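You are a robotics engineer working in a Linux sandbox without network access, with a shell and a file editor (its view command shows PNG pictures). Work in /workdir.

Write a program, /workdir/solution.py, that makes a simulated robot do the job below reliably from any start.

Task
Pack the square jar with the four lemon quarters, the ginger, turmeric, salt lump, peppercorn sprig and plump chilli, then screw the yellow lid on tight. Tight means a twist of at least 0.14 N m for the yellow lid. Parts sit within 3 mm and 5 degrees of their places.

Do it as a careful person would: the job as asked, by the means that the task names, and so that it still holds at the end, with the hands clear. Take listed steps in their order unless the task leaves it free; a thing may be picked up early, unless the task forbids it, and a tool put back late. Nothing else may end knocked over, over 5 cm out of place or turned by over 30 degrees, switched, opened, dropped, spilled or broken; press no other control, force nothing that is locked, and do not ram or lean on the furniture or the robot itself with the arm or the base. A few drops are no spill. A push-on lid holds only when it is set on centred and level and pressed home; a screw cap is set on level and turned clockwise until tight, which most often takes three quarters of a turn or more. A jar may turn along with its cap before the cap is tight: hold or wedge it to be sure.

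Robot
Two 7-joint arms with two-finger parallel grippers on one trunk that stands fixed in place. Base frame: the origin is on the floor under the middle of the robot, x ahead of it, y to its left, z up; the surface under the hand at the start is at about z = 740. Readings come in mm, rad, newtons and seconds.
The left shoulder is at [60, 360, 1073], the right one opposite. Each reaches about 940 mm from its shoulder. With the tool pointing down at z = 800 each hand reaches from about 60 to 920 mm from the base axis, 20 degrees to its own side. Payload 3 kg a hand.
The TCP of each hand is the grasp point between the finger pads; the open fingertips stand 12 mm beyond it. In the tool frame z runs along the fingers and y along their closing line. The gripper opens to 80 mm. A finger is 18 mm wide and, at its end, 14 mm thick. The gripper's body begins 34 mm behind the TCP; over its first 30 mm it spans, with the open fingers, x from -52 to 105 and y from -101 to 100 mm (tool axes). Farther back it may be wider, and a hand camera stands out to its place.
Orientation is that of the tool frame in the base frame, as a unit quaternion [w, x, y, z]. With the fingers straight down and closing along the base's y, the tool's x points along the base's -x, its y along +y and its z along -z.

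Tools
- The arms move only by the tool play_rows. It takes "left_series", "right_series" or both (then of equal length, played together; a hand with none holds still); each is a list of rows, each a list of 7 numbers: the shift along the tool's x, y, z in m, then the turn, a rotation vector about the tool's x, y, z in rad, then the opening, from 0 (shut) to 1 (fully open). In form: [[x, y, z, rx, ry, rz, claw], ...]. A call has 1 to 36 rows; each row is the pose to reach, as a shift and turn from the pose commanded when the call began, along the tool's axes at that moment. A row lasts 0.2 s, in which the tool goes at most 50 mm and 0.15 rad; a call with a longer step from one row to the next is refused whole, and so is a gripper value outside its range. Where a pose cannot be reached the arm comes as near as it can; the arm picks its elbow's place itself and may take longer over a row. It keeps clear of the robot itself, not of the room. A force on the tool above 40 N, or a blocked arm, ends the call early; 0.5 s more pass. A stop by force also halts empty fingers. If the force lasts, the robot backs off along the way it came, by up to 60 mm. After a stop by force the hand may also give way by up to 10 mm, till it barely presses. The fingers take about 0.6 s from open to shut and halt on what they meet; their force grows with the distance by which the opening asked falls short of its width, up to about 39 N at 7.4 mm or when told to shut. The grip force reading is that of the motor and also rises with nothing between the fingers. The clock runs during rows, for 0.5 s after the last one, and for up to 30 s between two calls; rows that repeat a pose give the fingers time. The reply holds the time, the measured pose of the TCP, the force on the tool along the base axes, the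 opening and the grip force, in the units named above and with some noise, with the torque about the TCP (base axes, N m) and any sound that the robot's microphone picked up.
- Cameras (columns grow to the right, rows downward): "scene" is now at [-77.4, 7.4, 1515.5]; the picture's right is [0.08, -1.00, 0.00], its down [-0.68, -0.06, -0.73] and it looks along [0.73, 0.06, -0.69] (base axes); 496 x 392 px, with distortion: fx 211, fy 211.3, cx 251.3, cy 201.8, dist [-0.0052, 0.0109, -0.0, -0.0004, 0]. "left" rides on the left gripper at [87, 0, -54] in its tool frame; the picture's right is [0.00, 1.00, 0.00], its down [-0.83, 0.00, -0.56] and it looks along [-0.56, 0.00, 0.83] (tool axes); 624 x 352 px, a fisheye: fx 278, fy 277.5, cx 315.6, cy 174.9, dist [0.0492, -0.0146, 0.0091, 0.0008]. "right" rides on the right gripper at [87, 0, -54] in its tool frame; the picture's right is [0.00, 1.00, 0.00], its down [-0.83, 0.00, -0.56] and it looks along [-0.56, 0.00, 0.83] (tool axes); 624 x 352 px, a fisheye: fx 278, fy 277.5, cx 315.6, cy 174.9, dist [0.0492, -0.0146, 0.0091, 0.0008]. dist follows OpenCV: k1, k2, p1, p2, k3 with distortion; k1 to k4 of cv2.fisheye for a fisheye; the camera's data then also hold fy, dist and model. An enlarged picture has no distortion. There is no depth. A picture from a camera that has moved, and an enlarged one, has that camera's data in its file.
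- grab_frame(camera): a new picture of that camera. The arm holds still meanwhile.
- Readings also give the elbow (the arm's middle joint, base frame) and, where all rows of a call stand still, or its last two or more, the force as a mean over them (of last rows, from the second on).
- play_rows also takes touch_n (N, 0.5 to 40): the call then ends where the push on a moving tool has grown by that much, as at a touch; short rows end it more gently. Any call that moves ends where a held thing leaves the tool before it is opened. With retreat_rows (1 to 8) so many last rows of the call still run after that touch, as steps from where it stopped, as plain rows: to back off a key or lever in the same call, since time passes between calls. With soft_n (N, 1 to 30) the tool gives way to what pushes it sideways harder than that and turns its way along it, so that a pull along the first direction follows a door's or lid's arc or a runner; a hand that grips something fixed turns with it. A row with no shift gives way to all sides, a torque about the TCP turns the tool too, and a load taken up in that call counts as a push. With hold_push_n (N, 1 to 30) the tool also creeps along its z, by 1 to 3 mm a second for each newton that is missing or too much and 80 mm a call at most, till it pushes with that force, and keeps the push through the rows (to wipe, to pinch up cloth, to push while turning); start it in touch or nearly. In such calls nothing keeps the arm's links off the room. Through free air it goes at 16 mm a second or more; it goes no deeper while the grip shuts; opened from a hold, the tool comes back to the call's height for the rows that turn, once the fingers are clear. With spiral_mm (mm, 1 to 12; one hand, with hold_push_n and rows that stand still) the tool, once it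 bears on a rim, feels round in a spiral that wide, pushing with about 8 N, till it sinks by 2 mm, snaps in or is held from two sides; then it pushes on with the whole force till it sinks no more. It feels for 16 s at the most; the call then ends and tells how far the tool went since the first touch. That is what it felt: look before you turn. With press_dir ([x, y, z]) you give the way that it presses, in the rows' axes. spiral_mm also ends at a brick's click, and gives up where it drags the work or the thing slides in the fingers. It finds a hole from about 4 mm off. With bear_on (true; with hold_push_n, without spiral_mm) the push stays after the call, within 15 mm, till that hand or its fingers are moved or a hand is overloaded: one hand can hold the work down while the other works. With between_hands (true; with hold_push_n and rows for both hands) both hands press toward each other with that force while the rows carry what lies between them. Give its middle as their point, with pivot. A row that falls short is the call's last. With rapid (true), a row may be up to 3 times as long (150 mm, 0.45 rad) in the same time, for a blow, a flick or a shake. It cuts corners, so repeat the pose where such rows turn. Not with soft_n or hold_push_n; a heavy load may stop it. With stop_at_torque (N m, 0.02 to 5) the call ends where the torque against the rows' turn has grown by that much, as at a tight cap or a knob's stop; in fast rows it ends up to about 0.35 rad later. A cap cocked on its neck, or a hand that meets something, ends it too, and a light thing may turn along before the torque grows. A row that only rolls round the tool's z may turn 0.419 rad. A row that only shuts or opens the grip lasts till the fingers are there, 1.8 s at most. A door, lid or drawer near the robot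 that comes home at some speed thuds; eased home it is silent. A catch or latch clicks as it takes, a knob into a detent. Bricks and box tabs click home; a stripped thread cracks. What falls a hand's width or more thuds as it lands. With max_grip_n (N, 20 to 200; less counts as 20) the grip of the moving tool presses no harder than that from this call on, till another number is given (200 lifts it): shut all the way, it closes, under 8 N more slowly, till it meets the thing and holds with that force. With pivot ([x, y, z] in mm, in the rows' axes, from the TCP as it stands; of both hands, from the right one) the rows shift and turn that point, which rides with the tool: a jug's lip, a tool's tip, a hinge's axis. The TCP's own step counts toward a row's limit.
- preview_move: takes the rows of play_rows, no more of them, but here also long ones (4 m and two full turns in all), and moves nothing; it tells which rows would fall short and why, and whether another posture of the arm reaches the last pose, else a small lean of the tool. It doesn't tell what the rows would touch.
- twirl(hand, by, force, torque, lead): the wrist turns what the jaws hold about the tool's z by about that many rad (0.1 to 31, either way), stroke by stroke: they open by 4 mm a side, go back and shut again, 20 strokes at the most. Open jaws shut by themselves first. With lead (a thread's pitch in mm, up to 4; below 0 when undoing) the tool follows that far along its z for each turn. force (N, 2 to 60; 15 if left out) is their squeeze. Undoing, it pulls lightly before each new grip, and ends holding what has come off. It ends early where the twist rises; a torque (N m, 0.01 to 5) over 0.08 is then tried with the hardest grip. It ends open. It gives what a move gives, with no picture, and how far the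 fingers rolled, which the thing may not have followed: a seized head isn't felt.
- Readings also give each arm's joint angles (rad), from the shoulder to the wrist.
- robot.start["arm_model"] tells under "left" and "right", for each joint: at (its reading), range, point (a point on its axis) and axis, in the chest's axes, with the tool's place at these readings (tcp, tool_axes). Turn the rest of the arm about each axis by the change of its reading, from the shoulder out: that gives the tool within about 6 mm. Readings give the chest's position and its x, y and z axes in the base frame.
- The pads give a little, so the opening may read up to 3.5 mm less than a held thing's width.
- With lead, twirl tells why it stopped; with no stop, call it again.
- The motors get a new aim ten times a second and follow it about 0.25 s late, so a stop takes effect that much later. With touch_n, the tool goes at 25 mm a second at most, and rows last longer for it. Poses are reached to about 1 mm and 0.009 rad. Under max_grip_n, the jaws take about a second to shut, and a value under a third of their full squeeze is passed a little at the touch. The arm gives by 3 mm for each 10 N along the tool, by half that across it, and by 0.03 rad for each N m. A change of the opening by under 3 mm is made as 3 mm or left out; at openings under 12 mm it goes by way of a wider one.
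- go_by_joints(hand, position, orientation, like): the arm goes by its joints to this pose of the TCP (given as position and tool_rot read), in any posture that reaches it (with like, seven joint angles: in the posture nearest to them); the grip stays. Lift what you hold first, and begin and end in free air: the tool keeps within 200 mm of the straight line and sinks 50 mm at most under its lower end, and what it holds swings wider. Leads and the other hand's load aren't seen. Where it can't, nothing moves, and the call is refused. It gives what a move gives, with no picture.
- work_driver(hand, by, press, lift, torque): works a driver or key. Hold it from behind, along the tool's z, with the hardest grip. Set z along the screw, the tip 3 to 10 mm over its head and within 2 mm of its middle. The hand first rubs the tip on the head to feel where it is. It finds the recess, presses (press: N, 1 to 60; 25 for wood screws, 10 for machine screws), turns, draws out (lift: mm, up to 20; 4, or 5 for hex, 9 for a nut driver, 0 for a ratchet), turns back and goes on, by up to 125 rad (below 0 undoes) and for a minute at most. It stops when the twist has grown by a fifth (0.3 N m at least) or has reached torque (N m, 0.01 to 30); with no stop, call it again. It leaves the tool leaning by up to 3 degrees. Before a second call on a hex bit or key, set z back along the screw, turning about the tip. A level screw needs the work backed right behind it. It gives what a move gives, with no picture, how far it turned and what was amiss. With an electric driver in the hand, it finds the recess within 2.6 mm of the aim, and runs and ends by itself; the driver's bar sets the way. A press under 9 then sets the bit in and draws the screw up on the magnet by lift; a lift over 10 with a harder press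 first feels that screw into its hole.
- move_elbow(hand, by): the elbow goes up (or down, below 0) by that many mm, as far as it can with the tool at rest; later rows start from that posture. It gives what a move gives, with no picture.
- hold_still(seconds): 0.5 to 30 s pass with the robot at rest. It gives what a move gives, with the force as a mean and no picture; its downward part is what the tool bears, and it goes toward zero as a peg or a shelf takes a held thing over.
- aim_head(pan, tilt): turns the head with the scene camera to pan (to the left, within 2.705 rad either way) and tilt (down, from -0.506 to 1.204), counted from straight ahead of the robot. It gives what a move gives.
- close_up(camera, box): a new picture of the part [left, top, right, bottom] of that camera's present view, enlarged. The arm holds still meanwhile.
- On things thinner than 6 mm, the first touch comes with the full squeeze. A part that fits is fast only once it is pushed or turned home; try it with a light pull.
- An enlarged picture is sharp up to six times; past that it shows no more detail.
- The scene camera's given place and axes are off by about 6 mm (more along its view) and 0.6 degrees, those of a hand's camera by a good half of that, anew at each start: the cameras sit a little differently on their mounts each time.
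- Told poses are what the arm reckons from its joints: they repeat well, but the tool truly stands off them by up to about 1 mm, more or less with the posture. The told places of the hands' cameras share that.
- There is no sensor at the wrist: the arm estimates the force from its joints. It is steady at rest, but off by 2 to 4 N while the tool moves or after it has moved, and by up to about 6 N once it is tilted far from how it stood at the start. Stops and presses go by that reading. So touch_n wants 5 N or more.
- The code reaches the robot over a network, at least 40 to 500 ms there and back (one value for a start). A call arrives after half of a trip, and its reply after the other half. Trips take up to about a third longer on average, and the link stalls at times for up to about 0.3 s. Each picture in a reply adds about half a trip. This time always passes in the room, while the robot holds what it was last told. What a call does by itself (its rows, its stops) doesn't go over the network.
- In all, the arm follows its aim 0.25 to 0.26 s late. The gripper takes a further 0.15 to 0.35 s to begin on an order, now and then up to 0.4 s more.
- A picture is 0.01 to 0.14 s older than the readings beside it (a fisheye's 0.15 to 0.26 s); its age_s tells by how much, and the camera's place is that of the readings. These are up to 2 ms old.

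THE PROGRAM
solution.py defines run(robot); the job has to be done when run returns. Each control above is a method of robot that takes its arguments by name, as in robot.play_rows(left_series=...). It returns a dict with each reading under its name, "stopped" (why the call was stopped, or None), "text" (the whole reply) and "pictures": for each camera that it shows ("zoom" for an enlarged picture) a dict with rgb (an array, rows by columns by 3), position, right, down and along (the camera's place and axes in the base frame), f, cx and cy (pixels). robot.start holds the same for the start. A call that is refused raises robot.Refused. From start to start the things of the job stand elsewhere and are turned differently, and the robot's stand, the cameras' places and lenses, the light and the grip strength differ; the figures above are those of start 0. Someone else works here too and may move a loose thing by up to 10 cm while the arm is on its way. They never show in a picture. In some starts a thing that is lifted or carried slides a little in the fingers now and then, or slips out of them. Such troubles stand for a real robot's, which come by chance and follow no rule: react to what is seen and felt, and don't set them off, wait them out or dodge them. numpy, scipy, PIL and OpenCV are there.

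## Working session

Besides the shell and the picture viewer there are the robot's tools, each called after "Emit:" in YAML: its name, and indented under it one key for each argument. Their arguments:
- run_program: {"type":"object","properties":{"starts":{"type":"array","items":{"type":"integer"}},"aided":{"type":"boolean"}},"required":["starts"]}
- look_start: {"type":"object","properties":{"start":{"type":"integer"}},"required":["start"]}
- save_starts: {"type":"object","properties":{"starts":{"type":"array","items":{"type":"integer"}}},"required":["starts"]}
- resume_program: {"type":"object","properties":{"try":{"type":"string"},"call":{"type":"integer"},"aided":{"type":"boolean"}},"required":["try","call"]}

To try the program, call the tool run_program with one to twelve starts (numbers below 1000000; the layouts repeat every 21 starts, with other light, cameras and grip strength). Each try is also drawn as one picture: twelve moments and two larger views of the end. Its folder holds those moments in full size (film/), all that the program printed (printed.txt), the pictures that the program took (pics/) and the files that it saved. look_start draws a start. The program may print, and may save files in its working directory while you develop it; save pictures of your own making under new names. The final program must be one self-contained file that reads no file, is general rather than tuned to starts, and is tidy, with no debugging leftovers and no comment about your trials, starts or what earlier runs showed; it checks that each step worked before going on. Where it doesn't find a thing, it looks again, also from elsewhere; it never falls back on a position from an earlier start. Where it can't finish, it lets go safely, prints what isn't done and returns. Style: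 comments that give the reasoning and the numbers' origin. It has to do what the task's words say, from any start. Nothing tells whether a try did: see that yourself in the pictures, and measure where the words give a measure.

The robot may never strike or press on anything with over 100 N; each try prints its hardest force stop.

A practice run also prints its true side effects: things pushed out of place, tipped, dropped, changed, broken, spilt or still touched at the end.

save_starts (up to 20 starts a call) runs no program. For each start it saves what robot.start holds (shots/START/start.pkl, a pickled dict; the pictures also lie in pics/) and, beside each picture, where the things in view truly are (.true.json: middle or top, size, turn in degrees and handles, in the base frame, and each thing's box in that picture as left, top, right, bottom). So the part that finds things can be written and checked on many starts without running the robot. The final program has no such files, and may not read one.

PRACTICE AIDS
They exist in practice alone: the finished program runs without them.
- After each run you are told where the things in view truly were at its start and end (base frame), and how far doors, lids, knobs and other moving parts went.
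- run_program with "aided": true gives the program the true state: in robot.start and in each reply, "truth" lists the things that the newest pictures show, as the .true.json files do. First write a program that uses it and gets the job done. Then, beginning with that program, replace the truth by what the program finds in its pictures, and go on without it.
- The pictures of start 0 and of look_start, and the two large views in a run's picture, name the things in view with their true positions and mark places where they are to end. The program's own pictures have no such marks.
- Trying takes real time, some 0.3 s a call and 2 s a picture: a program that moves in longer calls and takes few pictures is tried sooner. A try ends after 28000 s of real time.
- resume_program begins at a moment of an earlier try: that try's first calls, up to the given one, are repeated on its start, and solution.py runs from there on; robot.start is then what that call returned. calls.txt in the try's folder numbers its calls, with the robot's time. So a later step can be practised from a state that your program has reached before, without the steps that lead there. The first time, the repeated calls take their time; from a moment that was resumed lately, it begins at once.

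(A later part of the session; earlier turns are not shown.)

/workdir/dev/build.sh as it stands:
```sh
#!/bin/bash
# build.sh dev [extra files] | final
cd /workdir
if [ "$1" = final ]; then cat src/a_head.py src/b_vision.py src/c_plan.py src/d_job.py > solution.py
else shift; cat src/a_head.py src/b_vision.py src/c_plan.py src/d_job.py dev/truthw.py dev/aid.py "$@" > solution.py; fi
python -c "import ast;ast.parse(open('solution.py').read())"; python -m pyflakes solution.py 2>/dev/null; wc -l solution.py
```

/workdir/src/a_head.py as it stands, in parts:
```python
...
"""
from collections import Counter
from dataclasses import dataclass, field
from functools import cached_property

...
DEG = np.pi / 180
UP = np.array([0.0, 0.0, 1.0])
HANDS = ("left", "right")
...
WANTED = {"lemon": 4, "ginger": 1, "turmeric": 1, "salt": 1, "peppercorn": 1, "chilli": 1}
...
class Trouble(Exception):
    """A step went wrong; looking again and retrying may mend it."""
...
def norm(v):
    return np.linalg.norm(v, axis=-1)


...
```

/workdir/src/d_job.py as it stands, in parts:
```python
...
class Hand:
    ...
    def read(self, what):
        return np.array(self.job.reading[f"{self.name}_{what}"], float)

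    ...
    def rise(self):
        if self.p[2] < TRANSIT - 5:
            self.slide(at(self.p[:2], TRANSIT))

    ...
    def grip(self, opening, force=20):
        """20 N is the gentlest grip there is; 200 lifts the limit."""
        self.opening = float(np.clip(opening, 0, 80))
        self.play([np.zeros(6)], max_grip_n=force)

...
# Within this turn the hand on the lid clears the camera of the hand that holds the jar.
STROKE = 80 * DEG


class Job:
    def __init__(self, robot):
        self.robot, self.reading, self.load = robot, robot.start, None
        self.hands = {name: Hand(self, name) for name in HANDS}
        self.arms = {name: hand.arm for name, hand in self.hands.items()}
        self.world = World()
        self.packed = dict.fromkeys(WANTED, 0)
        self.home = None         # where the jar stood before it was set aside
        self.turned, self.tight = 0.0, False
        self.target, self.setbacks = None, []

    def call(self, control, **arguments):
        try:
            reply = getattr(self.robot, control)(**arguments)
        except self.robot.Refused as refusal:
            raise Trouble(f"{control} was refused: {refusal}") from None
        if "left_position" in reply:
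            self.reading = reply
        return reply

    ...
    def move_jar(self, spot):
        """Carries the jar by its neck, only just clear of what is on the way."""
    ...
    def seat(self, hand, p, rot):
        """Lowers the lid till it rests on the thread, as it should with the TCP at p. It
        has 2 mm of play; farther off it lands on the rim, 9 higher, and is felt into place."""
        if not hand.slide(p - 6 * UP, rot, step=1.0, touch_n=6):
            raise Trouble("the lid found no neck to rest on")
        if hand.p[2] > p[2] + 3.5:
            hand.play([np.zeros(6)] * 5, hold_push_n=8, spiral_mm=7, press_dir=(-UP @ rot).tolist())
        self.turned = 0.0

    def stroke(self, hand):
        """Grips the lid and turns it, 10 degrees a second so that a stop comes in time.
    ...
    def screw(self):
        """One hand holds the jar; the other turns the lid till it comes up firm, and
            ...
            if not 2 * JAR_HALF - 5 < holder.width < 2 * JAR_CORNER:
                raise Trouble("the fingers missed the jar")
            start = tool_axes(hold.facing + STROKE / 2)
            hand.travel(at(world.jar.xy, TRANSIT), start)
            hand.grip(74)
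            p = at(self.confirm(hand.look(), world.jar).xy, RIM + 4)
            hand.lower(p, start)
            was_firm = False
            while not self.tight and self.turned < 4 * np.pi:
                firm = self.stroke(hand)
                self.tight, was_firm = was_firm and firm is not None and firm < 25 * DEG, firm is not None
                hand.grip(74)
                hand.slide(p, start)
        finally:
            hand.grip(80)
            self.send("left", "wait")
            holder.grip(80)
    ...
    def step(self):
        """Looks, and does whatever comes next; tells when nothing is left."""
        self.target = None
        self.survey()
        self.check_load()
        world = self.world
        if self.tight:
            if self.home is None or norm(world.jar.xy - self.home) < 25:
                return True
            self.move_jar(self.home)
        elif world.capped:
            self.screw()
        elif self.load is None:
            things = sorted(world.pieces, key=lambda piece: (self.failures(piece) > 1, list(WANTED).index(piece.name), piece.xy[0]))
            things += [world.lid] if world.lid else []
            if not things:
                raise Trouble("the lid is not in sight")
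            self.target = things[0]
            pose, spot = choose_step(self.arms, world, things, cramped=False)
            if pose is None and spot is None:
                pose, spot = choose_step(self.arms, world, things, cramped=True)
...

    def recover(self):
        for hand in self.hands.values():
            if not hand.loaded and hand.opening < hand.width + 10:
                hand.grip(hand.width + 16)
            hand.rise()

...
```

```bash
cd /workdir && cat src/c_plan.py; cat dev/aid.py; cat dev/truthw.py
```

```text
# ---------------------------------------------------------------- reach and room

def box_points(x, y, z, step=12):
    ticks = [np.linspace(a, b, int(np.ceil((b - a) / step)) + 1) for a, b in (x, y, z)]
    points = np.stack(combinations(*ticks), -1)
    return points[((points == points.min(0)) | (points == points.max(0))).any(1)]


# The hand in its own frame, as the other hand's camera shows it: body, the box on
# its back, camera, the camera's bracket, and the wrist's last link with its handle.
HAND_POINTS = np.vstack([
    box_points((-21, 21), (-103, 103), (-107, -34), 15),
    box_points((-53, -28), (-16, 16), (-80, -42)),
    box_points((72, 108), (-15, 15), (-78, -47)),
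    box_points((28, 72), (-5, 5), (-95, -72)),
    box_points((-44, 44), (-88, 60), (-165, -107), 30)])


def finger_points(opening):
    """The fingers' ends, 14 mm thick, and their knuckles, 25 mm thick."""
    one = np.vstack([box_points((-9, 9), (0, 14), (-7, 12), 9),
                     box_points((-10, 10), (14, 25), (-34, -22))]) + [0, opening / 2, 0]
    return np.vstack([one, one * [1, -1, 1]])


class Arm:
    """Kinematics of one arm, for many postures at once."""

    # Elbow up and half bent, wrist straight: far from every limit.
    EASY = np.array([0.0, 0.7, 0.0, 1.5, 0.0, 0.7, -0.8])
    STRETCHED = 0.56    # the elbow is straight at 0.47; this leaves 1 mm of reach

    def __init__(self, name, reading):
        self.name, model = name, reading["arm_model"][name]
        chest, axes = np.array(reading["chest position"]), np.array(reading["chest axes"])
        self.zero = np.array(model["at"])
        self.low, self.high = np.array(model["range"]).T + [[0.04], [-0.04]]
        self.low[3] = self.STRETCHED
        self.points = np.array(model["point"]) @ axes + chest
        self.axes = np.array(model["axis"]) @ axes
        self.axes /= norm(self.axes)[:, None]
        self.cross = np.cross(np.eye(3), self.axes[:, None])
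        self.tcp = np.array(model["tcp"]) @ axes + chest
        self.tool = (np.array(model["tool_axes"]) @ axes).T
        self.shoulder = self.points[0, :2]
        self.mirror = np.sign(self.axes[0, 2])

    def forward(self, q):
        """TCP, tool axes, and each joint's point and axis."""
        rot, shift = np.tile(np.eye(3), (len(q), 1, 1)), np.zeros((len(q), 3))
        points, axes = np.empty((2, len(q), 7, 3))
        for i, k in enumerate(self.cross):
            angle = (q[:, i] - self.zero[i])[:, None, None]
            points[:, i], axes[:, i] = rot @ self.points[i] + shift, rot @ self.axes[i]
            rot = rot @ (np.eye(3) + np.sin(angle) * k + (1 - np.cos(angle)) * k @ k)
            shift = points[:, i] - rot @ self.points[i]
        return rot @ self.tcp + shift, rot @ self.tool, points, axes

    def solve(self, p, rot, q, steps):
        """Least joint motion toward the poses, which is how the robot follows rows.
        Gives the postures and what is left of the error (300 mm count as 1 rad)."""
        q, free = q.copy(), np.ones(q.shape)
        for _ in range(steps):
            here, tool, points, axes = self.forward(q)
            twist = Rotation.from_matrix(rot @ tool.transpose(0, 2, 1)).as_rotvec()
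            error = np.hstack([(p - here) / 300, twist])
            jac = np.dstack([np.cross(axes, here[:, None] - points) / 300, axes]) * free[..., None]
            gram = jac.transpose(0, 2, 1) @ jac + 1e-3 * np.eye(6)
            step = (jac @ np.linalg.solve(gram, error[..., None]))[..., 0]
            q += step * np.minimum(1, 0.3 / (np.abs(step).max(1, keepdims=True) + 1e-9))
            free = np.where((q < self.low) | (q > self.high), 0.2, 1.0)
            q = np.clip(q, self.low, self.high)
        return q, 300 * norm(error)

    def strain(self, q):
        """Grows near the joints' limits, at full stretch and with the elbow swung out."""
        room = np.minimum(q - self.low, self.high - q)
        return (np.maximum(1 - room / 0.35, 0) ** 2).sum(1) + 0.3 * q[:, 2] ** 2 + 0.1 * q[:, 4] ** 2

    def posture(self, p, rot):
        """An elbow-up posture for each pose and its strain (infinite out of reach)."""
        toward = azimuth(p[:, :2] - self.shoulder)
        sideways = (rot[:, :2, 2] * heading(toward + np.pi / 2)).sum(1)
        q = np.tile(self.EASY, (len(p), 1))
        q[:, 0] = self.mirror * toward
        # Fingers that point ahead at more than 70 degrees need the forearm rolled over.
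        q[:, 4] = np.where(rot[:, 2, 2] > -np.cos(70 * DEG), np.copysign(2, self.mirror * sideways), 0)
        _, tool, _, axes = self.forward(q)
        rest = tool.transpose(0, 2, 1) @ rot
        roll = np.arctan2(rest[:, 1, 0] - rest[:, 0, 1], rest[:, 0, 0] + rest[:, 1, 1])
        q[:, 6] += roll * (axes[:, 6] * tool[:, :, 2]).sum(1)
        q, error = self.solve(p, rot, np.clip(q, self.low, self.high), 45)
        return q, np.where(error < 0.5, self.strain(q), np.inf)

    def follow(self, p, rot, q, shift):
        """The postures after a straight shift of the tool, and whether it gets there."""
        good = np.ones(len(q), bool)
        for part in np.linspace(0, 1, 5)[1:]:
            q, error = self.solve(p + part * shift, rot, q, 8)
            good &= error < 1
        return q, good

    def link_points(self, q):
        """The undersides of the forearm and wrist: 60 mm round their axes, and the
        wrist's housing, which stands out 130 mm to one side."""
        _, tool, points, axes = self.forward(q)
        elbow, wrist = points[:, 3], points[:, 5]
        middles = [wrist, wrist + 70 * self.mirror * axes[:, 5], points[:, 6] - 100 * tool[:, :, 2],
                   0.8 * wrist + 0.2 * elbow, 0.6 * wrist + 0.4 * elbow]
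        ring = heading(np.arange(8) * np.pi / 4)
        shell = np.vstack([at(60 * ring, 0), at(42 * ring, -42), [[0, 0, -60]]])
        return (np.stack(middles, 1)[:, :, None] + shell).reshape(len(q), -1, 3)


@dataclass
class Pose:
    """One way to place a hand, with the posture that it is approached in from above."""
    hand: str
    p: np.ndarray
    facing: float
    lean: float
    q: np.ndarray
    cost: float
    low: np.ndarray      # where hand and arm are lower than the jar's top
    opening: float       # of the fingers on the way down

    @property
    def rot(self):
        return tool_axes(self.facing, self.lean)

    @property
    def above(self):
        return at(self.p[:2], TRANSIT)

    def clears(self, spots):
        """Whether the jar could stand at these places; 6 mm for errors of sight."""
        return cKDTree(self.low).query(spots)[0] > JAR_CORNER + 6 if len(self.low) else np.ones(len(spots), bool)


def place_hand(arm, world, p, facing, lean, cost, opening=0.0, target=None):
    """Of the given poses, those that the arm reaches from above without touching
    anything that lies on the table, the best first."""
    p, rot = np.broadcast_to(p, (len(facing), 3)), tool_axes(facing, lean)
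    opening = np.broadcast_to(opening, len(facing))
    q, strain = arm.posture(p, rot)
    high, good = arm.follow(p, rot, q, (TRANSIT - p[:, 2:]) * UP)
    links, poses = arm.link_points(q), []
    for i in np.flatnonzero(good & np.isfinite(strain)):
        body = np.vstack([HAND_POINTS @ rot[i].T + p[i], links[i]])
        fingers = finger_points(opening[i]) @ rot[i].T + p[i]
        low = body[body[:, 2] < TABLE + BOARD_THICK + PIECE_HEIGHT + 3]
        if ((low[:, 2] < world.height(low[:, :2], 6) + 3).any()
                or (fingers[:, 2] < world.height(fingers[:, :2], 2, ignore=target)).any()):
            continue
        points = np.vstack([body, fingers])
        low = points[points[:, 2] < RIM + 4, :2]
        poses.append(Pose(arm.name, p[i], facing[i], lean[i], high[i], cost[i] + strain[i], low, opening[i]))
    return sorted(poses, key=lambda pose: pose.cost)


def piece_grips(arm, world, piece, cramped):
    """Grips across a piece's middle, with the fingertips just over what it lies on.

    Closing fingers square up a piece that is askew. The more the hand leans now, the
    more upright the piece can be let go; a lump fits any way. Where it is cramped or
    far off, the grips have less room to spare, and may be higher and more askew."""
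    lump = piece.length < 30
    if cramped:
        askew, spare, leans, lifts = 48, 8, (0, 15, 30, 45, 60), (1.5, 6, BOARD_THICK + 0.5)
    else:
        askew, spare, leans, lifts = 24, 22, (10, 20, 30, 40), (1.5,)
    turns = np.array([turn for turn in range(-180, 180, 12) if lump or abs(wrap(turn, 180)) <= askew])
    turn, lean, lift = combinations(turns * DEG, np.array(leans) * DEG, lifts)
    skew = np.abs(wrap(turn, np.pi))
    cost = (skew / (60 * DEG if lump else 18 * DEG)) ** 2 + ((lean - (15 if lump else 30) * DEG) / (15 * DEG)) ** 2
    cost += lift + np.abs(piece.xy[1] - arm.shoulder[1]) / 300     # each arm keeps to its side if it can
    opening = piece.width + spare + (0 if lump else 0.8 * (piece.length - piece.width) * np.sin(skew))
    p = at(piece.xy, piece.floor + lift + tip_drop(lean))
    return place_hand(arm, world, p, piece.angle + turn, lean, cost, opening, piece)


def lid_grips(arm, world):
    """Grips across the lid, fingertips 2 mm over its lower edge; leaning only for reach."""
    facing, lean = combinations(np.arange(0, 360, 15) * DEG, np.array([0, 12, -12, 24, -24]) * DEG)
    p = at(world.lid.xy, world.lid.floor + 2 + tip_drop(lean))
    return place_hand(arm, world, p, facing, lean, np.abs(lean) / (6 * DEG), 2 * LID_RADIUS + 13, world.lid)


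def neck_grips(arm, world, spot):
    """Grips on the jar's neck or lid from above, that reach the spot as well. The
    neck is 20 mm high; the fingertips stay 2 mm over the shoulder."""
    toward = azimuth(world.jar.xy - arm.shoulder)
    facing, lean = combinations(toward + np.array([150, 180, 210]) * DEG, np.array([0, -12, -24, -36]) * DEG)
    z = RIM - 18 + tip_drop(lean)
    here, there = (place_hand(arm, world, at(xy, z), facing, lean, np.abs(lean) / (12 * DEG), 76)
                   for xy in (world.jar.xy, spot))
    return [pose for pose in here if (pose.facing, pose.lean) in [(p.facing, p.lean) for p in there]]


def mouth_poses(arm, world, load):
    """Poses that hold a piece upright over the mouth, fingertips 4 mm over the rim."""
    turn, lean = combinations(np.arange(-45, 46, 15) * DEG, np.array([-20, -30, -40, -50]) * DEG)
    facing = azimuth(world.jar.xy - arm.shoulder) + np.pi + turn
    tilt = load.lean - lean
    cost = (load.thing.length * np.cos(tilt) / 10) ** 2 + (turn / (45 * DEG)) ** 2 + (lean / (50 * DEG)) ** 2
    p = at(world.jar.xy - (tool_axes(facing, lean) @ load.aim)[:, :2], RIM + 4 + tip_drop(lean))
    return place_hand(arm, world, p, facing, lean, cost)


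def lid_on_poses(arm, world, load):
    """Poses in which the lid rests level on the thread."""
    facing = np.arange(0, 360, 30) * DEG
    lean = np.full(len(facing), load.lean)
    p = at(world.jar.xy, SEATED) - tool_axes(facing, lean) @ load.aim
    return place_hand(arm, world, p, facing, lean, np.abs(wrap(facing - load.pose.facing)), load.pose.opening)


BACK_OFF = 45.0     # from holding the jar to having the fingertips 15 mm clear of it


def side_grip(spots, facing):
    """The holding hand lies almost level, so that the lid and the other hand stay free
    above it. 68 mm up, its back clears a board; 13 mm short of the jar's axis, its
    camera clears the turning hand."""
    return at(spots - 13 * heading(facing), TABLE + 68), 87 * DEG


def holding_poses(arm, world, spot):
    """Poses square to a side of the jar and BACK_OFF short of holding it at the spot."""
    facing = wrap(world.jar.angle + np.arange(4) * np.pi / 2)
    p, lean = side_grip(spot, facing)
    poses = place_hand(arm, world, p - at(BACK_OFF * heading(facing), 0), facing, np.full(4, lean),
                       np.abs(facing - np.pi / 2), 80)
    return [pose for pose in poses
            if arm.follow(pose.above[None], pose.rot[None], pose.q[None], p[facing == pose.facing] - pose.above)[1][0]]


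def reaches(arm, p, facing, lean):
    """Whether the arm reaches these poses, and 15 mm to spare."""
    p = p + 15 * at(heading(azimuth(p[:, :2] - arm.shoulder)), 0)
    return arm.posture(p, tool_axes(np.broadcast_to(facing, len(p)), lean))[1] < 2


def choose_step(arms, world, things, cramped):
    """How to go on with the first of these things: a grip on it, or else a new spot for
    the jar, which is in the way or out of reach. That spot serves as many of the others,
    in their order, as any does, and is near and over clear table if it can be."""
    spots = np.stack(combinations(np.arange(600.0, 880, 12), np.arange(-60.0, 400, 12)), -1)
    spots = np.vstack([world.jar.xy, spots[world.height(spots, JAR_CORNER + 8) == TABLE]])
    toward = {name: azimuth(spots - arm.shoulder) for name, arm in arms.items()}
    fills = {name: reaches(arm, at(spots, RIM + 20), toward[name] + np.pi, -50 * DEG) for name, arm in arms.items()}
    caps = reaches(arms["left"], at(spots, RIM), toward["left"] + np.pi, 0)
    sides = wrap(world.jar.angle + np.arange(4) * np.pi / 2)
    caps &= np.any([reaches(arms["right"], side_grip(spots, side)[0], side, 87 * DEG) for side in sides], 0)

    def can_hold(spot):
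        return things[0] is not world.lid or holding_poses(arms["right"], world, spot)

    served, going = np.zeros(len(spots)), np.ones(len(spots), bool)
    for thing in things:
        if thing is world.lid:
            options = [(pose, caps) for pose in lid_grips(arms["left"], world)]
        else:
            options = [(pose, fills[name]) for name, arm in arms.items() for pose in piece_grips(arm, world, thing, cramped)]
        options = [(pose, usable & pose.clears(spots)) for pose, usable in options]
        if thing is things[0]:
            grips = [pose for pose, free in options if free[0]]
            if grips and can_hold(spots[0]):
                return min(grips, key=lambda pose: pose.cost), None
        going &= np.any([free for _, free in options] + [np.zeros_like(going)], 0)
        served += going
    bumps = path_height(world, spots) - TABLE
    order = np.argsort(norm(spots - spots[0]) + 10 * bumps - 200 * served)
    for spot in spots[order[served[order] > 0][:60]]:
        if can_hold(spot) and any(neck_grips(arm, world, spot) for arm in arms.values()):
            return None, spot
    return None, None


def path_height(world, spots):
    """The highest thing that the jar passes over on its way to each spot."""
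    path = np.linspace(np.broadcast_to(world.jar.xy, np.shape(spots)), spots, 20)
    return world.height(path, JAR_HALF + 3).max(0)

# ======== development log (truth is only compared, never used)
import pickle, sys, time as _time
LOG=[]; TRUTH={}
np.set_printoptions(precision=1,suppress=True,linewidth=200)
def inside(t):
    j=TRUTH.get('square jar')
    return j and np.hypot(*(np.array(t['centre'])-j[0]['centre'])[:2])<30 and t['centre'][2]<845
def note_truth(job,reply):
    T=reply.get('truth')
    if T is None: return
    for n in {t['name'] for t in T}:
        new=[t for t in T if t['name']==n]
        if n!='lemon quarter':
            o=TRUTH.get(n)
            if o and not (n in KINDS and inside(new[0])) and np.linalg.norm(np.array(o[0]['centre'])-new[0]['centre'])>2.5 and (not job.load or KINDS.get(n,('lid',))[0]!=job.load.thing.name):
                print('   [%.0f] moved'%job.reading['time_s'],n,o[0]['centre'],'->',new[0]['centre'],'yaw',o[0]['yaw'],new[0]['yaw'],'tilt',new[0]['tilt'])
            TRUTH[n]=new
        else:
            old=TRUTH.get(n,[])
            for t in new:
                if len(old)==4 and not inside(t) and min(np.linalg.norm(np.array(o['centre'])-t['centre']) for o in old)>2.5 and not job.load: print('   [%.0f] lemon at'%job.reading['time_s'],t['centre'],'tilt',t['tilt'])
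            TRUTH[n]=new
def err(t):
    n={'jar':'square jar','lid':'yellow lid',**{v[0]:k for k,v in KINDS.items()}}[t.name]
    if n not in TRUTH: return '%s %s'%(t.name[:3],t.xy)
    c=min(TRUTH[n],key=lambda c:norm(c['centre'][:2]-t.xy)); e=norm(c['centre'][:2]-t.xy)
    return '%s %.1f'%(t.name[:3],e)+('/%.0f'%(wrap(t.angle-c['yaw']*DEG,np.pi/2)/DEG) if t.name=='jar' else '')+(' !!!%s'%t.xy if e>8 else '')
_call=Job.call
def call(self,control,**kw):
    r=_call(self,control,**kw)
    ex=[l for l in r['text'].split('\n') if 'heard' in l or 'reach' in l]
    names=[];f=sys._getframe(1)
    while f and len(names)<5: names.append(f.f_code.co_name); f=f.f_back
    if r['stopped'] or (ex and not(ex==['heard: thud'] and 'drop_in' in names and 'grip' in names)): print('   [%.0f]'%r.get('time_s',0),control,names[1:4],(r['stopped'] or '').replace('the force on the tool changed by as much as was asked','touch')[:70],ex)
    if control in('grab_frame','close_up'):
        note_truth(self,r)
        for k,pic in r['pictures'].items():
            pic=dict(pic); pic['rgb']=cv2.imencode('.png',np.ascontiguousarray(pic['rgb']))[1]; h=self.hands[kw['camera']]
            LOG.append(dict(pic=pic,cam=kw['camera'],kind=k,tags=names,truth=r.get('truth'),all={k:list(v) for k,v in TRUTH.items()},reading={k:v for k,v in self.reading.items() if k not in('pictures','truth','text','arm_model')},station=h.station,cal=(h.mount,h.tilt),load=self.load.thing.name if self.load else None))
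    return r
Job.call=call
def wrapm(name,before=None,after=None):
    f=getattr(Job,name)
    def g(self,*a):
        if before: print('[%.0f] #%d'%(self.reading['time_s'],len(LOG)),name,*before(self,*a))
        r=f(self,*a)
        if after: print('      ',name,*after(self,r,*a))
        return r
    setattr(Job,name,g)
wrapm('fetch',lambda s,t,p:(t.name,t.xy,p.hand,'facing %.0f lean %.0f cost %.1f'%(p.facing/DEG,p.lean/DEG,p.cost)),lambda s,r,t,p:('width',s.hands[p.hand].width,'force',s.hands[p.hand].read('gripper_force')))
wrapm('move_jar',lambda s,spot:(s.world.jar.xy,spot))
wrapm('put_back',lambda s:())
wrapm('screw',lambda s:())
wrapm('calibrate',None,lambda s,r:[(h.mount,h.tilt/DEG) for h in s.hands.values()])
wrapm('confirm',None,lambda s,r,v,t:(err(r),'doubt %.2f'%r.doubt,'BELIEVED'*(r is t)))
wrapm('survey',None,lambda s,r:('#%d'%len(LOG),'capped'*s.world.capped,' | '.join(err(t) for t in [s.world.jar,s.world.lid]+s.world.pieces if t),'boards',['%.2f'%b.doubt for b in s.world.boards],'jar %.2f'%s.world.jar.doubt))
_held=find_held_lid
def find_held_lid(v,aim,lean):
    r=_held(v,aim,lean); print('held lid',r[0]-aim,'%.1f'%((r[1]-lean)/DEG)); return r
wrapm('seat',None,lambda s,r,h,p,rot:(h.p-p,))
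_play=Hand.play
def play(self,steps,**k):
    r=_play(self,steps,**k)
    if 'stop_at_torque' in k: print('   turned %.0f torque %.2f'%(self.job.turned/DEG+10,self.read('ft_torque')[2]),r,self.p,self.read('force'),self.width)
    return r
Hand.play=play
def main(job): job.work()
def run(robot):
    OUT=open('out.txt','w',buffering=1); keep=sys.stdout; sys.stdout=OUT; t0=_time.process_time()
    try:
        job=make(robot); note_truth(job,robot.start)
        main(job)
        print('end',job.reading['time_s'],'cpu %.0f'%(_time.process_time()-t0),[(t['name'][:6],t['centre'][2]) for v in TRUTH.values() for t in v if t['name'] in KINDS])
    finally:
        OUT.close(); sys.stdout=keep
        pickle.dump(LOG,open('log.pkl','wb'))
make=Job
KINDS={'lemon quarter':('lemon',45,18),'ginger knob':('ginger',35,20),'turmeric finger':('turmeric',38,15),'rock salt lump':('salt',23,22),'peppercorn sprig':('peppercorn',45,15),'plump chilli':('chilli',38,16)}
def truth_world(T):
    w=World(); g=lambda n:[t for t in T if t['name']==n]
    for n,src,dy in (('lemon board','lemon quarter',-43.5),('spice board','rock salt lump',35)):
        if g(n): t=g(n)[0]; w.boards.append(Thing(n,np.array(t['centre'][:2],float),TABLE,(t['yaw']+90)*DEG))
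        elif g(src): w.boards.append(Thing(n,np.mean([t['centre'][:2] for t in g(src)],0),TABLE,(np.mean([t['yaw'] for t in g(src)])+dy+90)*DEG))
    for t in T:
        xy=np.array(t['centre'][:2],float)
        if t['name']=='square jar': w.jar=Thing('jar',xy,float(w.floor(xy)),t['yaw']*DEG)
        elif t['name']=='yellow lid': w.lid=Thing('lid',xy,t['centre'][2]-8.,0,59,59)
        elif t['name'] in KINDS:
            n,l,wd=KINDS[t['name']]; w.pieces.append(Thing(n,xy,float(w.floor(xy)),(t['yaw']+45)*DEG,l,wd))
    if w.lid and w.lid.floor>850 and norm(w.lid.xy-w.jar.xy)<5 and w.lid.floor<875: w.capped=True
    if w.lid and w.lid.floor>800: w.lid=None
    return w
```

```bash
cd /workdir && python - <<'EOF'
p='src/d_job.py'; s=open(p).read()
old=s[s.index("    def recover(self):"):]
new='''    def attempt(self, action, *arguments):
        """Does a step. After trouble, fingers with no load open and both hands rise."""
        try:
            return action(*arguments)
        except Trouble as trouble:
            print("Trouble:", trouble)
        self.setbacks += [self.target] if self.target else []
        for hand in self.hands.values():
            with suppress(Trouble):
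                if not hand.loaded and hand.opening < hand.width + 10:
                    hand.grip(hand.width + 16)
                hand.rise()
        return False

    def work(self):
        self.attempt(self.calibrate)
        for _ in range(40):          # a job without trouble takes about 15 steps
            if self.attempt(self.step):
                break
        if self.load:
            self.attempt(self.put_back)
        for name in HANDS:
            self.attempt(self.send, name, "wait")
        undone = [f"{count} {name} not seen to go in" for name, count in (Counter(WANTED) - self.packed).items()]
        undone += ["the lid is not tight"] * (not self.tight) + ["the jar is not back in its place"] * self.jar_aside
        print("Not done: " + "; ".join(undone) if undone else "The jar is packed and its lid is tight.")


def run(robot):
    Job(robot).work()
'''
s=s.replace(old,new)
s=s.replace("self.packed = dict.fromkeys(WANTED, 0)","self.packed = Counter()")
s=s.replace('''    def call(self, control, **arguments):
''','''    @property
    def jar_aside(self):
        return self.home is not None and bool(norm(self.world.jar.xy - self.home) > 25)

    def call(self, control, **arguments):
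''')
s=s.replace('''            if self.home is None or norm(world.jar.xy - self.home) < 25:
                return True
            self.move_jar(self.home)
        elif world.capped:
            self.screw()
''','''            if not self.jar_aside:
                return True
            self.move_jar(self.home)
        elif world.capped:
            if self.turned >= MOST_TURN:
                return True
            self.screw()
''')
s=s.replace("self.turned < 4 * np.pi:","self.turned < MOST_TURN:")
s=s.replace('''STROKE = 80 * DEG
''','''STROKE = 80 * DEG
MOST_TURN = 720 * DEG    # the thread is little more than one turn long
''')
s=s.replace('''press_dir=(-UP @ rot).tolist())
''','''press_dir=(-UP @ rot).tolist())
        if hand.p[2] > p[2] + 6.5:
            raise Trouble("the lid does not go over the rim")
''')
open(p,'w').write(s)
p='src/a_head.py'; s=open(p).read()
s=s.replace("from collections import Counter\n","from collections import Counter\nfrom contextlib import suppress\n")
open(p,'w').write(s)
EOF
dev/build.sh dev; ls runs | tail -5; du -sh runs; df -h /workdir | tail -1
```

```text
1313 solution.py
026_start38
026_start39
026_start40
026_start41
032_start6
1.6G	runs
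/dev/vda        252G  3.4G   78G   5% /
```

Emit:
run_program:
  starts: [1007,1016,1020,1089,1008,1010,1000,1090,1013,15,3,31]
  aided: true

```text
start 1007: the program ran to its end; ended at 807 s after 380 calls; force stops 0; side effects: none; picture: runs/033_start1007/film.png
truly, at the start (base frame, mm): square jar middle [745.0, 89.0, 804.0], turned -86.0 degrees; lemon quarter middle [746.0, 382.0, 759.0], turned -80.0 degrees; lemon quarter middle [705.0, 313.0, 759.0], turned -55.0 degrees; lemon quarter middle [831.0, 337.0, 759.0], turned -63.0 degrees; lemon quarter middle [793.0, 272.0, 759.0], turned -88.0 degrees; ginger knob middle [639.0, -48.0, 759.0], turned -45.0 degrees; turmeric finger middle [652.0, -131.0, 758.0], turned -30.0 degrees; rock salt lump middle [707.0, -84.0, 759.0], turned -120.0 degrees; peppercorn sprig middle [761.0, -32.0, 757.0], turned -35.0 degrees; plump chilli middle [772.0, -128.0, 757.0], turned -37.0 degrees; yellow lid middle [632.0, 129.0, 748.0], turned -110.0 degrees; spice board middle [708.0, -83.0, 745.0], turned -85.0 degrees; lemon board middle [773.0, 331.0, 745.0], turned -115.0 degrees
truly, at the end (base frame, mm): square jar middle [746.0, 95.0, 804.0], turned -87.0 degrees; yellow lid middle [746.0, 95.0, 863.0], turned -95.0 degrees

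start 1016: the program ran to its end; ended at 747 s after 348 calls; force stops 0; side effects: none; picture: runs/033_start1016/film.png
truly, at the start (base frame, mm): square jar middle [797.0, 115.0, 804.0], turned -68.0 degrees; lemon quarter middle [710.0, 353.0, 759.0], turned -85.0 degrees; lemon quarter middle [663.0, 288.0, 759.0], turned -60.0 degrees; lemon quarter middle [791.0, 300.0, 759.0], turned -68.0 degrees; lemon quarter middle [747.0, 239.0, 759.0], turned -93.0 degrees; ginger knob middle [691.0, 2.0, 759.0], turned -65.0 degrees; turmeric finger middle [675.0, -81.0, 758.0], turned -50.0 degrees; rock salt lump middle [743.0, -56.0, 759.0], turned -140.0 degrees; peppercorn sprig middle [812.0, -26.0, 757.0], turned -55.0 degrees; plump chilli middle [788.0, -120.0, 757.0], turned -58.0 degrees; yellow lid middle [707.0, 123.0, 748.0], turned -87.0 degrees; spice board middle [744.0, -55.0, 745.0], turned -105.0 degrees; lemon board middle [732.0, 300.0, 745.0], turned -120.0 degrees
truly, at the end (base frame, mm): square jar middle [794.0, 107.0, 804.0], turned -71.0 degrees; yellow lid middle [794.0, 107.0, 863.0], turned -90.0 degrees

start 1020: the program ran to its end; ended at 724 s after 326 calls; force stops 0; side effects: none; picture: runs/033_start1020/film.png
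truly, at the start (base frame, mm): square jar middle [804.0, 135.0, 804.0], turned -114.0 degrees; lemon quarter middle [696.0, 382.0, 759.0], turned -77.0 degrees; lemon quarter middle [659.0, 311.0, 759.0], turned -52.0 degrees; lemon quarter middle [784.0, 341.0, 759.0], turned -60.0 degrees; lemon quarter middle [748.0, 274.0, 759.0], turned -85.0 degrees; ginger knob middle [634.0, -8.0, 759.0], turned -63.0 degrees; turmeric finger middle [620.0, -90.0, 758.0], turned -48.0 degrees; rock salt lump middle [687.0, -64.0, 759.0], turned -138.0 degrees; peppercorn sprig middle [755.0, -32.0, 757.0], turned -53.0 degrees; plump chilli middle [734.0, -127.0, 757.0], turned -56.0 degrees; yellow lid middle [698.0, 154.0, 748.0], turned -84.0 degrees; spice board middle [688.0, -63.0, 745.0], turned -103.0 degrees; lemon board middle [725.0, 332.0, 745.0], turned -112.0 degrees
truly, at the end (base frame, mm): square jar middle [795.0, 132.0, 804.0], turned -114.0 degrees; yellow lid middle [795.0, 132.0, 863.0], turned -99.0 degrees

start 1089: the program ran to its end; ended at 755 s after 357 calls; force stops 0; side effects: none; picture: runs/033_start1089/film.png
truly, at the start (base frame, mm): square jar middle [794.0, 133.0, 804.0], turned -79.0 degrees; lemon quarter middle [649.0, 337.0, 759.0], turned -26.0 degrees; lemon quarter middle [681.0, 263.0, 759.0], turned -1.0 degrees; lemon quarter middle [735.0, 380.0, 759.0], turned -9.0 degrees; lemon quarter middle [766.0, 311.0, 759.0], turned -34.0 degrees; ginger knob middle [726.0, 0.0, 759.0], turned -68.0 degrees; turmeric finger middle [706.0, -81.0, 758.0], turned -53.0 degrees; rock salt lump middle [775.0, -60.0, 759.0], turned -143.0 degrees; peppercorn sprig middle [845.0, -33.0, 757.0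], turned -58.0 degrees; plump chilli middle [818.0, -126.0, 757.0], turned -60.0 degrees; yellow lid middle [679.0, 147.0, 748.0], turned -82.0 degrees; lemon board middle [706.0, 329.0, 745.0], turned -61.0 degrees; spice board middle [776.0, -59.0, 745.0], turned -108.0 degrees
truly, at the end (base frame, mm): square jar middle [805.0, 119.0, 804.0], turned -81.0 degrees; yellow lid middle [805.0, 119.0, 863.0], turned -64.0 degrees; lemon board middle [706.0, 329.0, 745.0], turned -61.0 degrees

start 1008: the program ran to its end; ended at 680 s after 314 calls; force stops 0; side effects: none; picture: runs/033_start1008/film.png
truly, at the start (base frame, mm): square jar middle [752.0, 125.0, 804.0], turned -89.0 degrees; lemon quarter middle [719.0, 389.0, 759.0], turned -87.0 degrees; lemon quarter middle [670.0, 325.0, 759.0], turned -62.0 degrees; lemon quarter middle [798.0, 333.0, 759.0], turned -70.0 degrees; lemon quarter middle [752.0, 274.0, 759.0], turned -95.0 degrees; ginger knob middle [745.0, -6.0, 759.0], turned -57.0 degrees; turmeric finger middle [740.0, -90.0, 758.0], turned -42.0 degrees; rock salt lump middle [804.0, -56.0, 759.0], turned -132.0 degrees; peppercorn sprig middle [868.0, -17.0, 757.0], turned -47.0 degrees; plump chilli middle [858.0, -113.0, 757.0], turned -49.0 degrees; yellow lid middle [637.0, 147.0, 748.0], turned -103.0 degrees; lemon board middle [739.0, 335.0, 745.0], turned -122.0 degrees; spice board middle [805.0, -55.0, 745.0], turned -97.0 degrees
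truly, at the end (base frame, mm): square jar middle [754.0, 126.0, 804.0], turned -91.0 degrees; yellow lid middle [754.0, 126.0, 863.0], turned -119.0 degrees

start 1010: the program ran to its end; ended at 715 s after 333 calls; force stops 0; side effects: none; picture: runs/033_start1010/film.png
truly, at the start (base frame, mm): square jar middle [825.0, 120.0, 804.0], turned -107.0 degrees; lemon quarter middle [823.0, 316.0, 759.0], turned -35.0 degrees; lemon quarter middle [843.0, 239.0, 759.0], turned -10.0 degrees; lemon quarter middle [915.0, 345.0, 759.0], turned -18.0 degrees; lemon quarter middle [934.0, 273.0, 759.0], turned -43.0 degrees; ginger knob middle [624.0, -34.0, 759.0], turned -40.0 degrees; turmeric finger middle [644.0, -115.0, 758.0], turned -25.0 degrees; rock salt lump middle [695.0, -63.0, 759.0], turned -115.0 degrees; peppercorn sprig middle [745.0, -7.0, 757.0], turned -30.0 degrees; plump chilli middle [764.0, -102.0, 757.0], turned -32.0 degrees; yellow lid middle [682.0, 97.0, 748.0], turned -125.0 degrees; spice board middle [696.0, -62.0, 745.0], turned -80.0 degrees
truly, at the end (base frame, mm): square jar middle [806.0, 108.0, 804.0], turned -109.0 degrees; yellow lid middle [806.0, 108.0, 863.0], turned -128.0 degrees

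start 1000: the program ran to its end; ended at 665 s after 322 calls; force stops 0; side effects: none; picture: runs/033_start1000/film.png
truly, at the start (base frame, mm): square jar middle [743.0, 92.0, 804.0], turned -86.0 degrees; lemon quarter middle [755.0, 367.0, 759.0], turned -93.0 degrees; lemon quarter middle [700.0, 309.0, 759.0], turned -68.0 degrees; lemon quarter middle [828.0, 304.0, 759.0], turned -76.0 degrees; lemon quarter middle [777.0, 249.0, 759.0], turned -101.0 degrees; ginger knob middle [655.0, -20.0, 759.0], turned -58.0 degrees; turmeric finger middle [649.0, -103.0, 758.0], turned -43.0 degrees; rock salt lump middle [714.0, -70.0, 759.0], turned -133.0 degrees; peppercorn sprig middle [778.0, -32.0, 757.0], turned -48.0 degrees; plump chilli middle [767.0, -128.0, 757.0], turned -50.0 degrees; yellow lid middle [618.0, 94.0, 748.0], turned -67.0 degrees; spice board middle [715.0, -69.0, 745.0], turned -98.0 degrees; lemon board middle [770.0, 311.0, 745.0], turned -128.0 degrees
truly, at the end (base frame, mm): square jar middle [744.0, 104.0, 804.0], turned -89.0 degrees; yellow lid middle [744.0, 104.0, 863.0], turned -68.0 degrees

start 1090: the program ran to its end; ended at 1014 s after 424 calls; force stops 0; side effects: none; picture: runs/033_start1090/film.png
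truly, at the start (base frame, mm): square jar middle [801.0, 111.0, 804.0], turned -90.0 degrees; lemon quarter middle [717.0, 290.0, 759.0], turned -55.0 degrees; lemon quarter middle [709.0, 210.0, 759.0], turned -30.0 degrees; lemon quarter middle [813.0, 286.0, 759.0], turned -38.0 degrees; lemon quarter middle [806.0, 211.0, 759.0], turned -63.0 degrees; ginger knob middle [715.0, 1.0, 759.0], turned -56.0 degrees; turmeric finger middle [712.0, -83.0, 758.0], turned -41.0 degrees; rock salt lump middle [775.0, -47.0, 759.0], turned -131.0 degrees; peppercorn sprig middle [838.0, -7.0, 757.0], turned -46.0 degrees; plump chilli middle [830.0, -103.0, 757.0], turned -48.0 degrees; yellow lid middle [696.0, 117.0, 748.0], turned -82.0 degrees; lemon board middle [763.0, 255.0, 745.0], turned -90.0 degrees; spice board middle [776.0, -46.0, 745.0], turned -96.0 degrees
truly, at the end (base frame, mm): square jar middle [804.0, 100.0, 804.0], turned -93.0 degrees; yellow lid middle [804.0, 100.0, 863.0], turned -99.0 degrees

start 1013: the program ran to its end; ended at 757 s after 327 calls; force stops 0; side effects: none; picture: runs/033_start1013/film.png
truly, at the start (base frame, mm): square jar middle [774.0, 110.0, 804.0], turned -91.0 degrees; lemon quarter middle [711.0, 296.0, 759.0], turned -48.0 degrees; lemon quarter middle [713.0, 216.0, 759.0], turned -23.0 degrees; lemon quarter middle [808.0, 302.0, 759.0], turned -31.0 degrees; lemon quarter middle [809.0, 227.0, 759.0], turned -56.0 degrees; ginger knob middle [629.0, -21.0, 759.0], turned -44.0 degrees; turmeric finger middle [642.0, -104.0, 758.0], turned -29.0 degrees; rock salt lump middle [698.0, -57.0, 759.0], turned -119.0 degrees; peppercorn sprig middle [751.0, -5.0, 757.0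], turned -34.0 degrees; plump chilli middle [762.0, -101.0, 757.0], turned -37.0 degrees; yellow lid middle [640.0, 120.0, 748.0], turned -95.0 degrees; spice board middle [698.0, -56.0, 745.0], turned -84.0 degrees
truly, at the end (base frame, mm): square jar middle [771.0, 98.0, 804.0], turned -92.0 degrees; yellow lid middle [771.0, 98.0, 863.0], turned -80.0 degrees

start 15: the program ran to its end; ended at 688 s after 331 calls; force stops 0; side effects: none; picture: runs/033_start15/film.png
truly, at the start (base frame, mm): square jar middle [807.0, 104.0, 804.0], turned -102.0 degrees; lemon quarter middle [739.0, 351.0, 759.0], turned -42.0 degrees; lemon quarter middle [749.0, 271.0, 759.0], turned -17.0 degrees; lemon quarter middle [834.0, 367.0, 759.0], turned -25.0 degrees; lemon quarter middle [844.0, 292.0, 759.0], turned -50.0 degrees; ginger knob middle [719.0, 0.0, 759.0], turned -63.0 degrees; turmeric finger middle [706.0, -82.0, 758.0], turned -48.0 degrees; rock salt lump middle [773.0, -55.0, 759.0], turned -138.0 degrees; peppercorn sprig middle [840.0, -22.0, 757.0], turned -53.0 degrees; plump chilli middle [821.0, -117.0, 757.0], turned -55.0 degrees; yellow lid middle [705.0, 124.0, 748.0], turned -129.0 degrees; spice board middle [774.0, -54.0, 745.0], turned -103.0 degrees
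truly, at the end (base frame, mm): square jar middle [798.0, 120.0, 804.0], turned -102.0 degrees; yellow lid middle [798.0, 120.0, 863.0], turned -146.0 degrees

start 3: the program ran to its end; ended at 673 s after 310 calls; force stops 0; side effects: none; picture: runs/033_start3/film.png
truly, at the start (base frame, mm): square jar middle [763.0, 105.0, 804.0], turned -70.0 degrees; lemon quarter middle [728.0, 329.0, 759.0], turned -50.0 degrees; lemon quarter middle [727.0, 249.0, 759.0], turned -25.0 degrees; lemon quarter middle [825.0, 332.0, 759.0], turned -33.0 degrees; lemon quarter middle [824.0, 257.0, 759.0], turned -58.0 degrees; ginger knob middle [684.0, -49.0, 759.0], turned -48.0 degrees; turmeric finger middle [692.0, -132.0, 758.0], turned -33.0 degrees; rock salt lump middle [750.0, -89.0, 759.0], turned -123.0 degrees; peppercorn sprig middle [807.0, -41.0, 757.0], turned -38.0 degrees; plump chilli middle [812.0, -138.0, 757.0], turned -41.0 degrees; yellow lid middle [627.0, 135.0, 748.0], turned -81.0 degrees; lemon board middle [777.0, 298.0, 745.0], turned -85.0 degrees; spice board middle [751.0, -88.0, 745.0], turned -88.0 degrees
truly, at the end (base frame, mm): square jar middle [757.0, 118.0, 804.0], turned -76.0 degrees; yellow lid middle [757.0, 118.0, 863.0], turned -103.0 degrees

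start 31: the program ran to its end; ended at 1650 s after 664 calls; force stops 0; side effects: none; picture: runs/033_start31/film.png
truly, at the start (base frame, mm): square jar middle [769.0, 114.0, 804.0], turned -79.0 degrees; lemon quarter middle [768.0, 328.0, 759.0], turned -62.0 degrees; lemon quarter middle [750.0, 250.0, 759.0], turned -37.0 degrees; lemon quarter middle [863.0, 312.0, 759.0], turned -45.0 degrees; lemon quarter middle [847.0, 238.0, 759.0], turned -70.0 degrees; ginger knob middle [654.0, 1.0, 759.0], turned -47.0 degrees; turmeric finger middle [664.0, -83.0, 758.0], turned -32.0 degrees; rock salt lump middle [721.0, -38.0, 759.0], turned -122.0 degrees; peppercorn sprig middle [778.0, 11.0, 757.0], turned -37.0 degrees; plump chilli middle [784.0, -86.0, 757.0], turned -40.0 degrees; yellow lid middle [646.0, 114.0, 748.0], turned -84.0 degrees; spice board middle [722.0, -37.0, 745.0], turned -87.0 degrees
truly, at the end (base frame, mm): square jar middle [593.0, 413.0, 769.0], turned -167.0 degrees; yellow lid middle [580.0, 471.0, 769.0], turned 13.0 degrees
```

```bash
cd /workdir && cut -c1-220 runs/033_start31/out.txt | grep -v "^   turned" | head -150; cat runs/033_start31/printed.txt | tail -20
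```

```text
       calibrate (array([ 87.9,   2.5, -49.8]), array([-0.4, -0.1, -0.3])) (array([ 88.5,   0. , -54.5]), array([-0.3,  0. , -0.2]))
       survey #8  jar 1.0/1 | lid 0.4 | chi 2.7 | tur 2.0 | pep 1.8 | lem 3.8 | gin 2.2 | sal 1.8 | lem 5.0 | lem 3.5 | lem 4.7 boards ['0.16', '0.03'] jar 0.51
[44] #8 fetch lemon [749.6 253.8] left facing -4 lean 30 cost 2.3
       confirm lem 3.5 doubt 1.06 
       fetch width 14.8 force 16.4
       confirm jar 1.9/-11 doubt 0.42 
       survey #12  jar 2.3/1 | lid 0.5 | gin 2.4 | tur 1.8 | sal 2.6 | chi 3.3 | pep 2.3 | lem 5.3 | lem 7.1 | lem 6.0 boards ['0.12', '0.07'] jar 0.46
[96] #12 fetch lemon [764.  331.5] left facing -2 lean 30 cost 2.0
       confirm lem 2.9 doubt 0.66 
       fetch width 14.8 force 18.1
       confirm jar 1.7/-11 doubt 0.43 
       survey #16  jar 1.8/1 | lid 1.0 | tur 1.9 | gin 2.5 | sal 2.6 | pep 2.3 | chi 2.8 | lem 5.7 | lem 6.3 boards ['0.11', '0.07'] jar 0.47
[144] #16 fetch lemon [843.8 242.7] left facing -24 lean 20 cost 2.9
       confirm lem 3.4 doubt 0.84 
       fetch width 14.8 force 19.6
       confirm jar 1.8/-11 doubt 0.42 
       survey #20  jar 2.1/1 | lid 0.5 | gin 2.4 | tur 1.8 | sal 2.7 | pep 2.5 | chi 2.6 | lem 6.9 boards ['0.11', '0.07'] jar 0.44
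[193] #20 fetch lemon [857.1 315.6] left facing -1 lean 30 cost 1.6
       confirm lem 2.8 doubt 0.89 
       fetch width 14.8 force 17.8
       confirm jar 1.9/-11 doubt 0.43 
       survey #24  jar 2.1/1 | lid 1.0 | gin 2.2 | tur 2.0 | sal 2.3 | pep 2.5 | chi 2.5 boards ['0.14', '0.07'] jar 0.48
[242] #24 fetch ginger [653.2   3. ] right facing -350 lean 30 cost 2.7
       confirm gin 1.8 doubt 0.36 
       fetch width 21.4 force 17.9
       confirm jar 0.4/-11 doubt 0.35 
       survey #28  jar 1.8/1 | lid 0.7 | tur 2.3 | sal 2.1 | pep 1.3 | chi 2.1 boards ['0.15', '0.06'] jar 0.45
[289] #28 fetch turmeric [664.2 -85.3] right facing -163 lean 30 cost 2.4
       confirm tur 2.0 doubt 0.30 
       fetch width 13.9 force 15.5
       confirm jar 0.6/-11 doubt 0.35 
       survey #32  jar 2.1/1 | lid 0.6 | sal 2.3 | pep 2.4 | chi 2.2 boards ['0.14', '0.07'] jar 0.46
[333] #32 fetch salt [721.8 -35.8] right facing -82 lean 10 cost 2.7
       confirm sal 3.5 doubt 0.74 
       fetch width 19.8 force 18.4
       confirm jar 0.2/-11 doubt 0.35 
       survey #36  jar 2.0/1 | lid 0.4 | chi 3.2 | pep 2.7 boards ['0.12', '0.07'] jar 0.47
[376] #36 fetch peppercorn [775.6  12.2] left facing -324 lean 30 cost 4.5
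       confirm pep 1.6 doubt 0.64 
       fetch width 13.3 force 11.7
       confirm jar 2.0/-11 doubt 0.45 
       survey #40  jar 2.2/1 | lid 0.7 | chi 3.2 boards ['0.12', '0.08'] jar 0.44
[420] #40 fetch chilli [782.  -83.6] right facing -358 lean 30 cost 2.4
       confirm chi 0.5 doubt 0.34 
       fetch width 13.9 force 12.7
       confirm jar 0.3/-11 doubt 0.34 
       survey #46  jar 1.1/1 | lid 0.3 boards ['0.17', '0.03'] jar 0.56
[483] #46 move_jar [768.  114.5] [732. 108.]
       confirm jar 1.5/-11 doubt 0.32 
   [516] moved peppercorn sprig [769.0, 124.0, 806.0] -> [733.0, 117.0, 806.0] yaw 53.0 50.0 tilt 97
   [516] moved square jar [769.0, 114.0, 804.0] -> [734.0, 107.0, 804.0] yaw -79.0 -79.0 tilt 0
       survey #51  jar 1.8/1 | lid 0.3 boards ['0.16', '0.03'] jar 0.52
[536] #51 fetch lid [646.3 114. ] left facing 135 lean -12 cost 2.0
       confirm lid 1.8 doubt 0.03 
       fetch width 57.8 force 30.8
held lid [ 0.2  0.  -0.1] -1.0
       confirm jar 1.8/-11 doubt 0.24 
   [575] play_rows ['play', 'slide', 'seat'] stopped in row 21 (left hand): touch; the commanded pose now lies on t []
       seat [-0.2 -0.1  0.3]
   [581] moved yellow lid [734.0, 108.0, 955.0] -> [733.0, 107.0, 867.0] yaw -70.0 -70.0 tilt 0
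       survey #56 capped jar 3.1/1 boards ['0.15', '0.06'] jar 0.00
[584] #56 screw
       confirm lid 0.1 doubt 0.15 
       confirm lid 0.5 doubt 0.23 
   [726] play_rows ['play', 'stroke', 'screw'] stopped in row 4 (left hand): the torque grew by the amount asked; the []
   [733] play_rows ['play', 'stroke', 'screw'] stopped in row 3 (left hand): the torque grew by the amount asked; the []
   [751] moved yellow lid [733.0, 106.0, 867.0] -> [733.0, 106.0, 863.0] yaw -69.0 -70.0 tilt 0
       survey #60 capped jar 3.4/3 boards ['0.17', '0.06'] jar 0.00
[755] #60 move_jar [729.6 106. ] [768.  114.5]
       confirm lid 2.1 doubt 0.02 
   [774] play_rows ['play', 'slide', 'lower'] stopped in row 1 (left hand): touch; the commanded pose now lies on th []
   [781] moved square jar [733.0, 106.0, 804.0] -> [613.0, 281.0, 1041.0] yaw -81.0 -89.0 tilt 5
   [781] moved yellow lid [733.0, 106.0, 863.0] -> [608.0, 281.0, 1100.0] yaw -70.0 -79.0 tilt 5
   [790] go_by_joints ['send', 'take', 'send']  ['heard: thud']
   [795] moved square jar [613.0, 282.0, 1041.0] -> [593.0, 413.0, 769.0] yaw -89.0 -167.0 tilt 90
   [795] moved yellow lid [608.0, 282.0, 1100.0] -> [580.0, 471.0, 769.0] yaw -79.0 13.0 tilt 90
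Trouble: the jar is not in sight
Trouble: the jar is not in sight
Trouble: the jar is not in sight
Trouble: the jar is not in sight
Trouble: the jar is not in sight
Trouble: the jar is not in sight
Trouble: the jar is not in sight
Trouble: the jar is not in sight
Trouble: the jar is not in sight
Trouble: the jar is not in sight
Trouble: the jar is not in sight
Trouble: the jar is not in sight
Trouble: the jar is not in sight
Trouble: the jar is not in sight
Trouble: the jar is not in sight
Trouble: the jar is not in sight
Trouble: the jar is not in sight
Trouble: the jar is not in sight
Trouble: the jar is not in sight
Trouble: the jar is not in sight
Trouble: the jar is not in sight
Trouble: the jar is not in sight
Trouble: the jar is not in sight
Trouble: the jar is not in sight
Trouble: the jar is not in sight
Trouble: the jar is not in sight
Trouble: the jar is not in sight
The jar is packed and its lid is tight.
end 1650.0 cpu 255 [('plump ', 781.0), ('pepper', 806.0), ('lemon ', 762.0), ('turmer', 777.0), ('ginger', 783.0), ('rock s', 781.0)]
```

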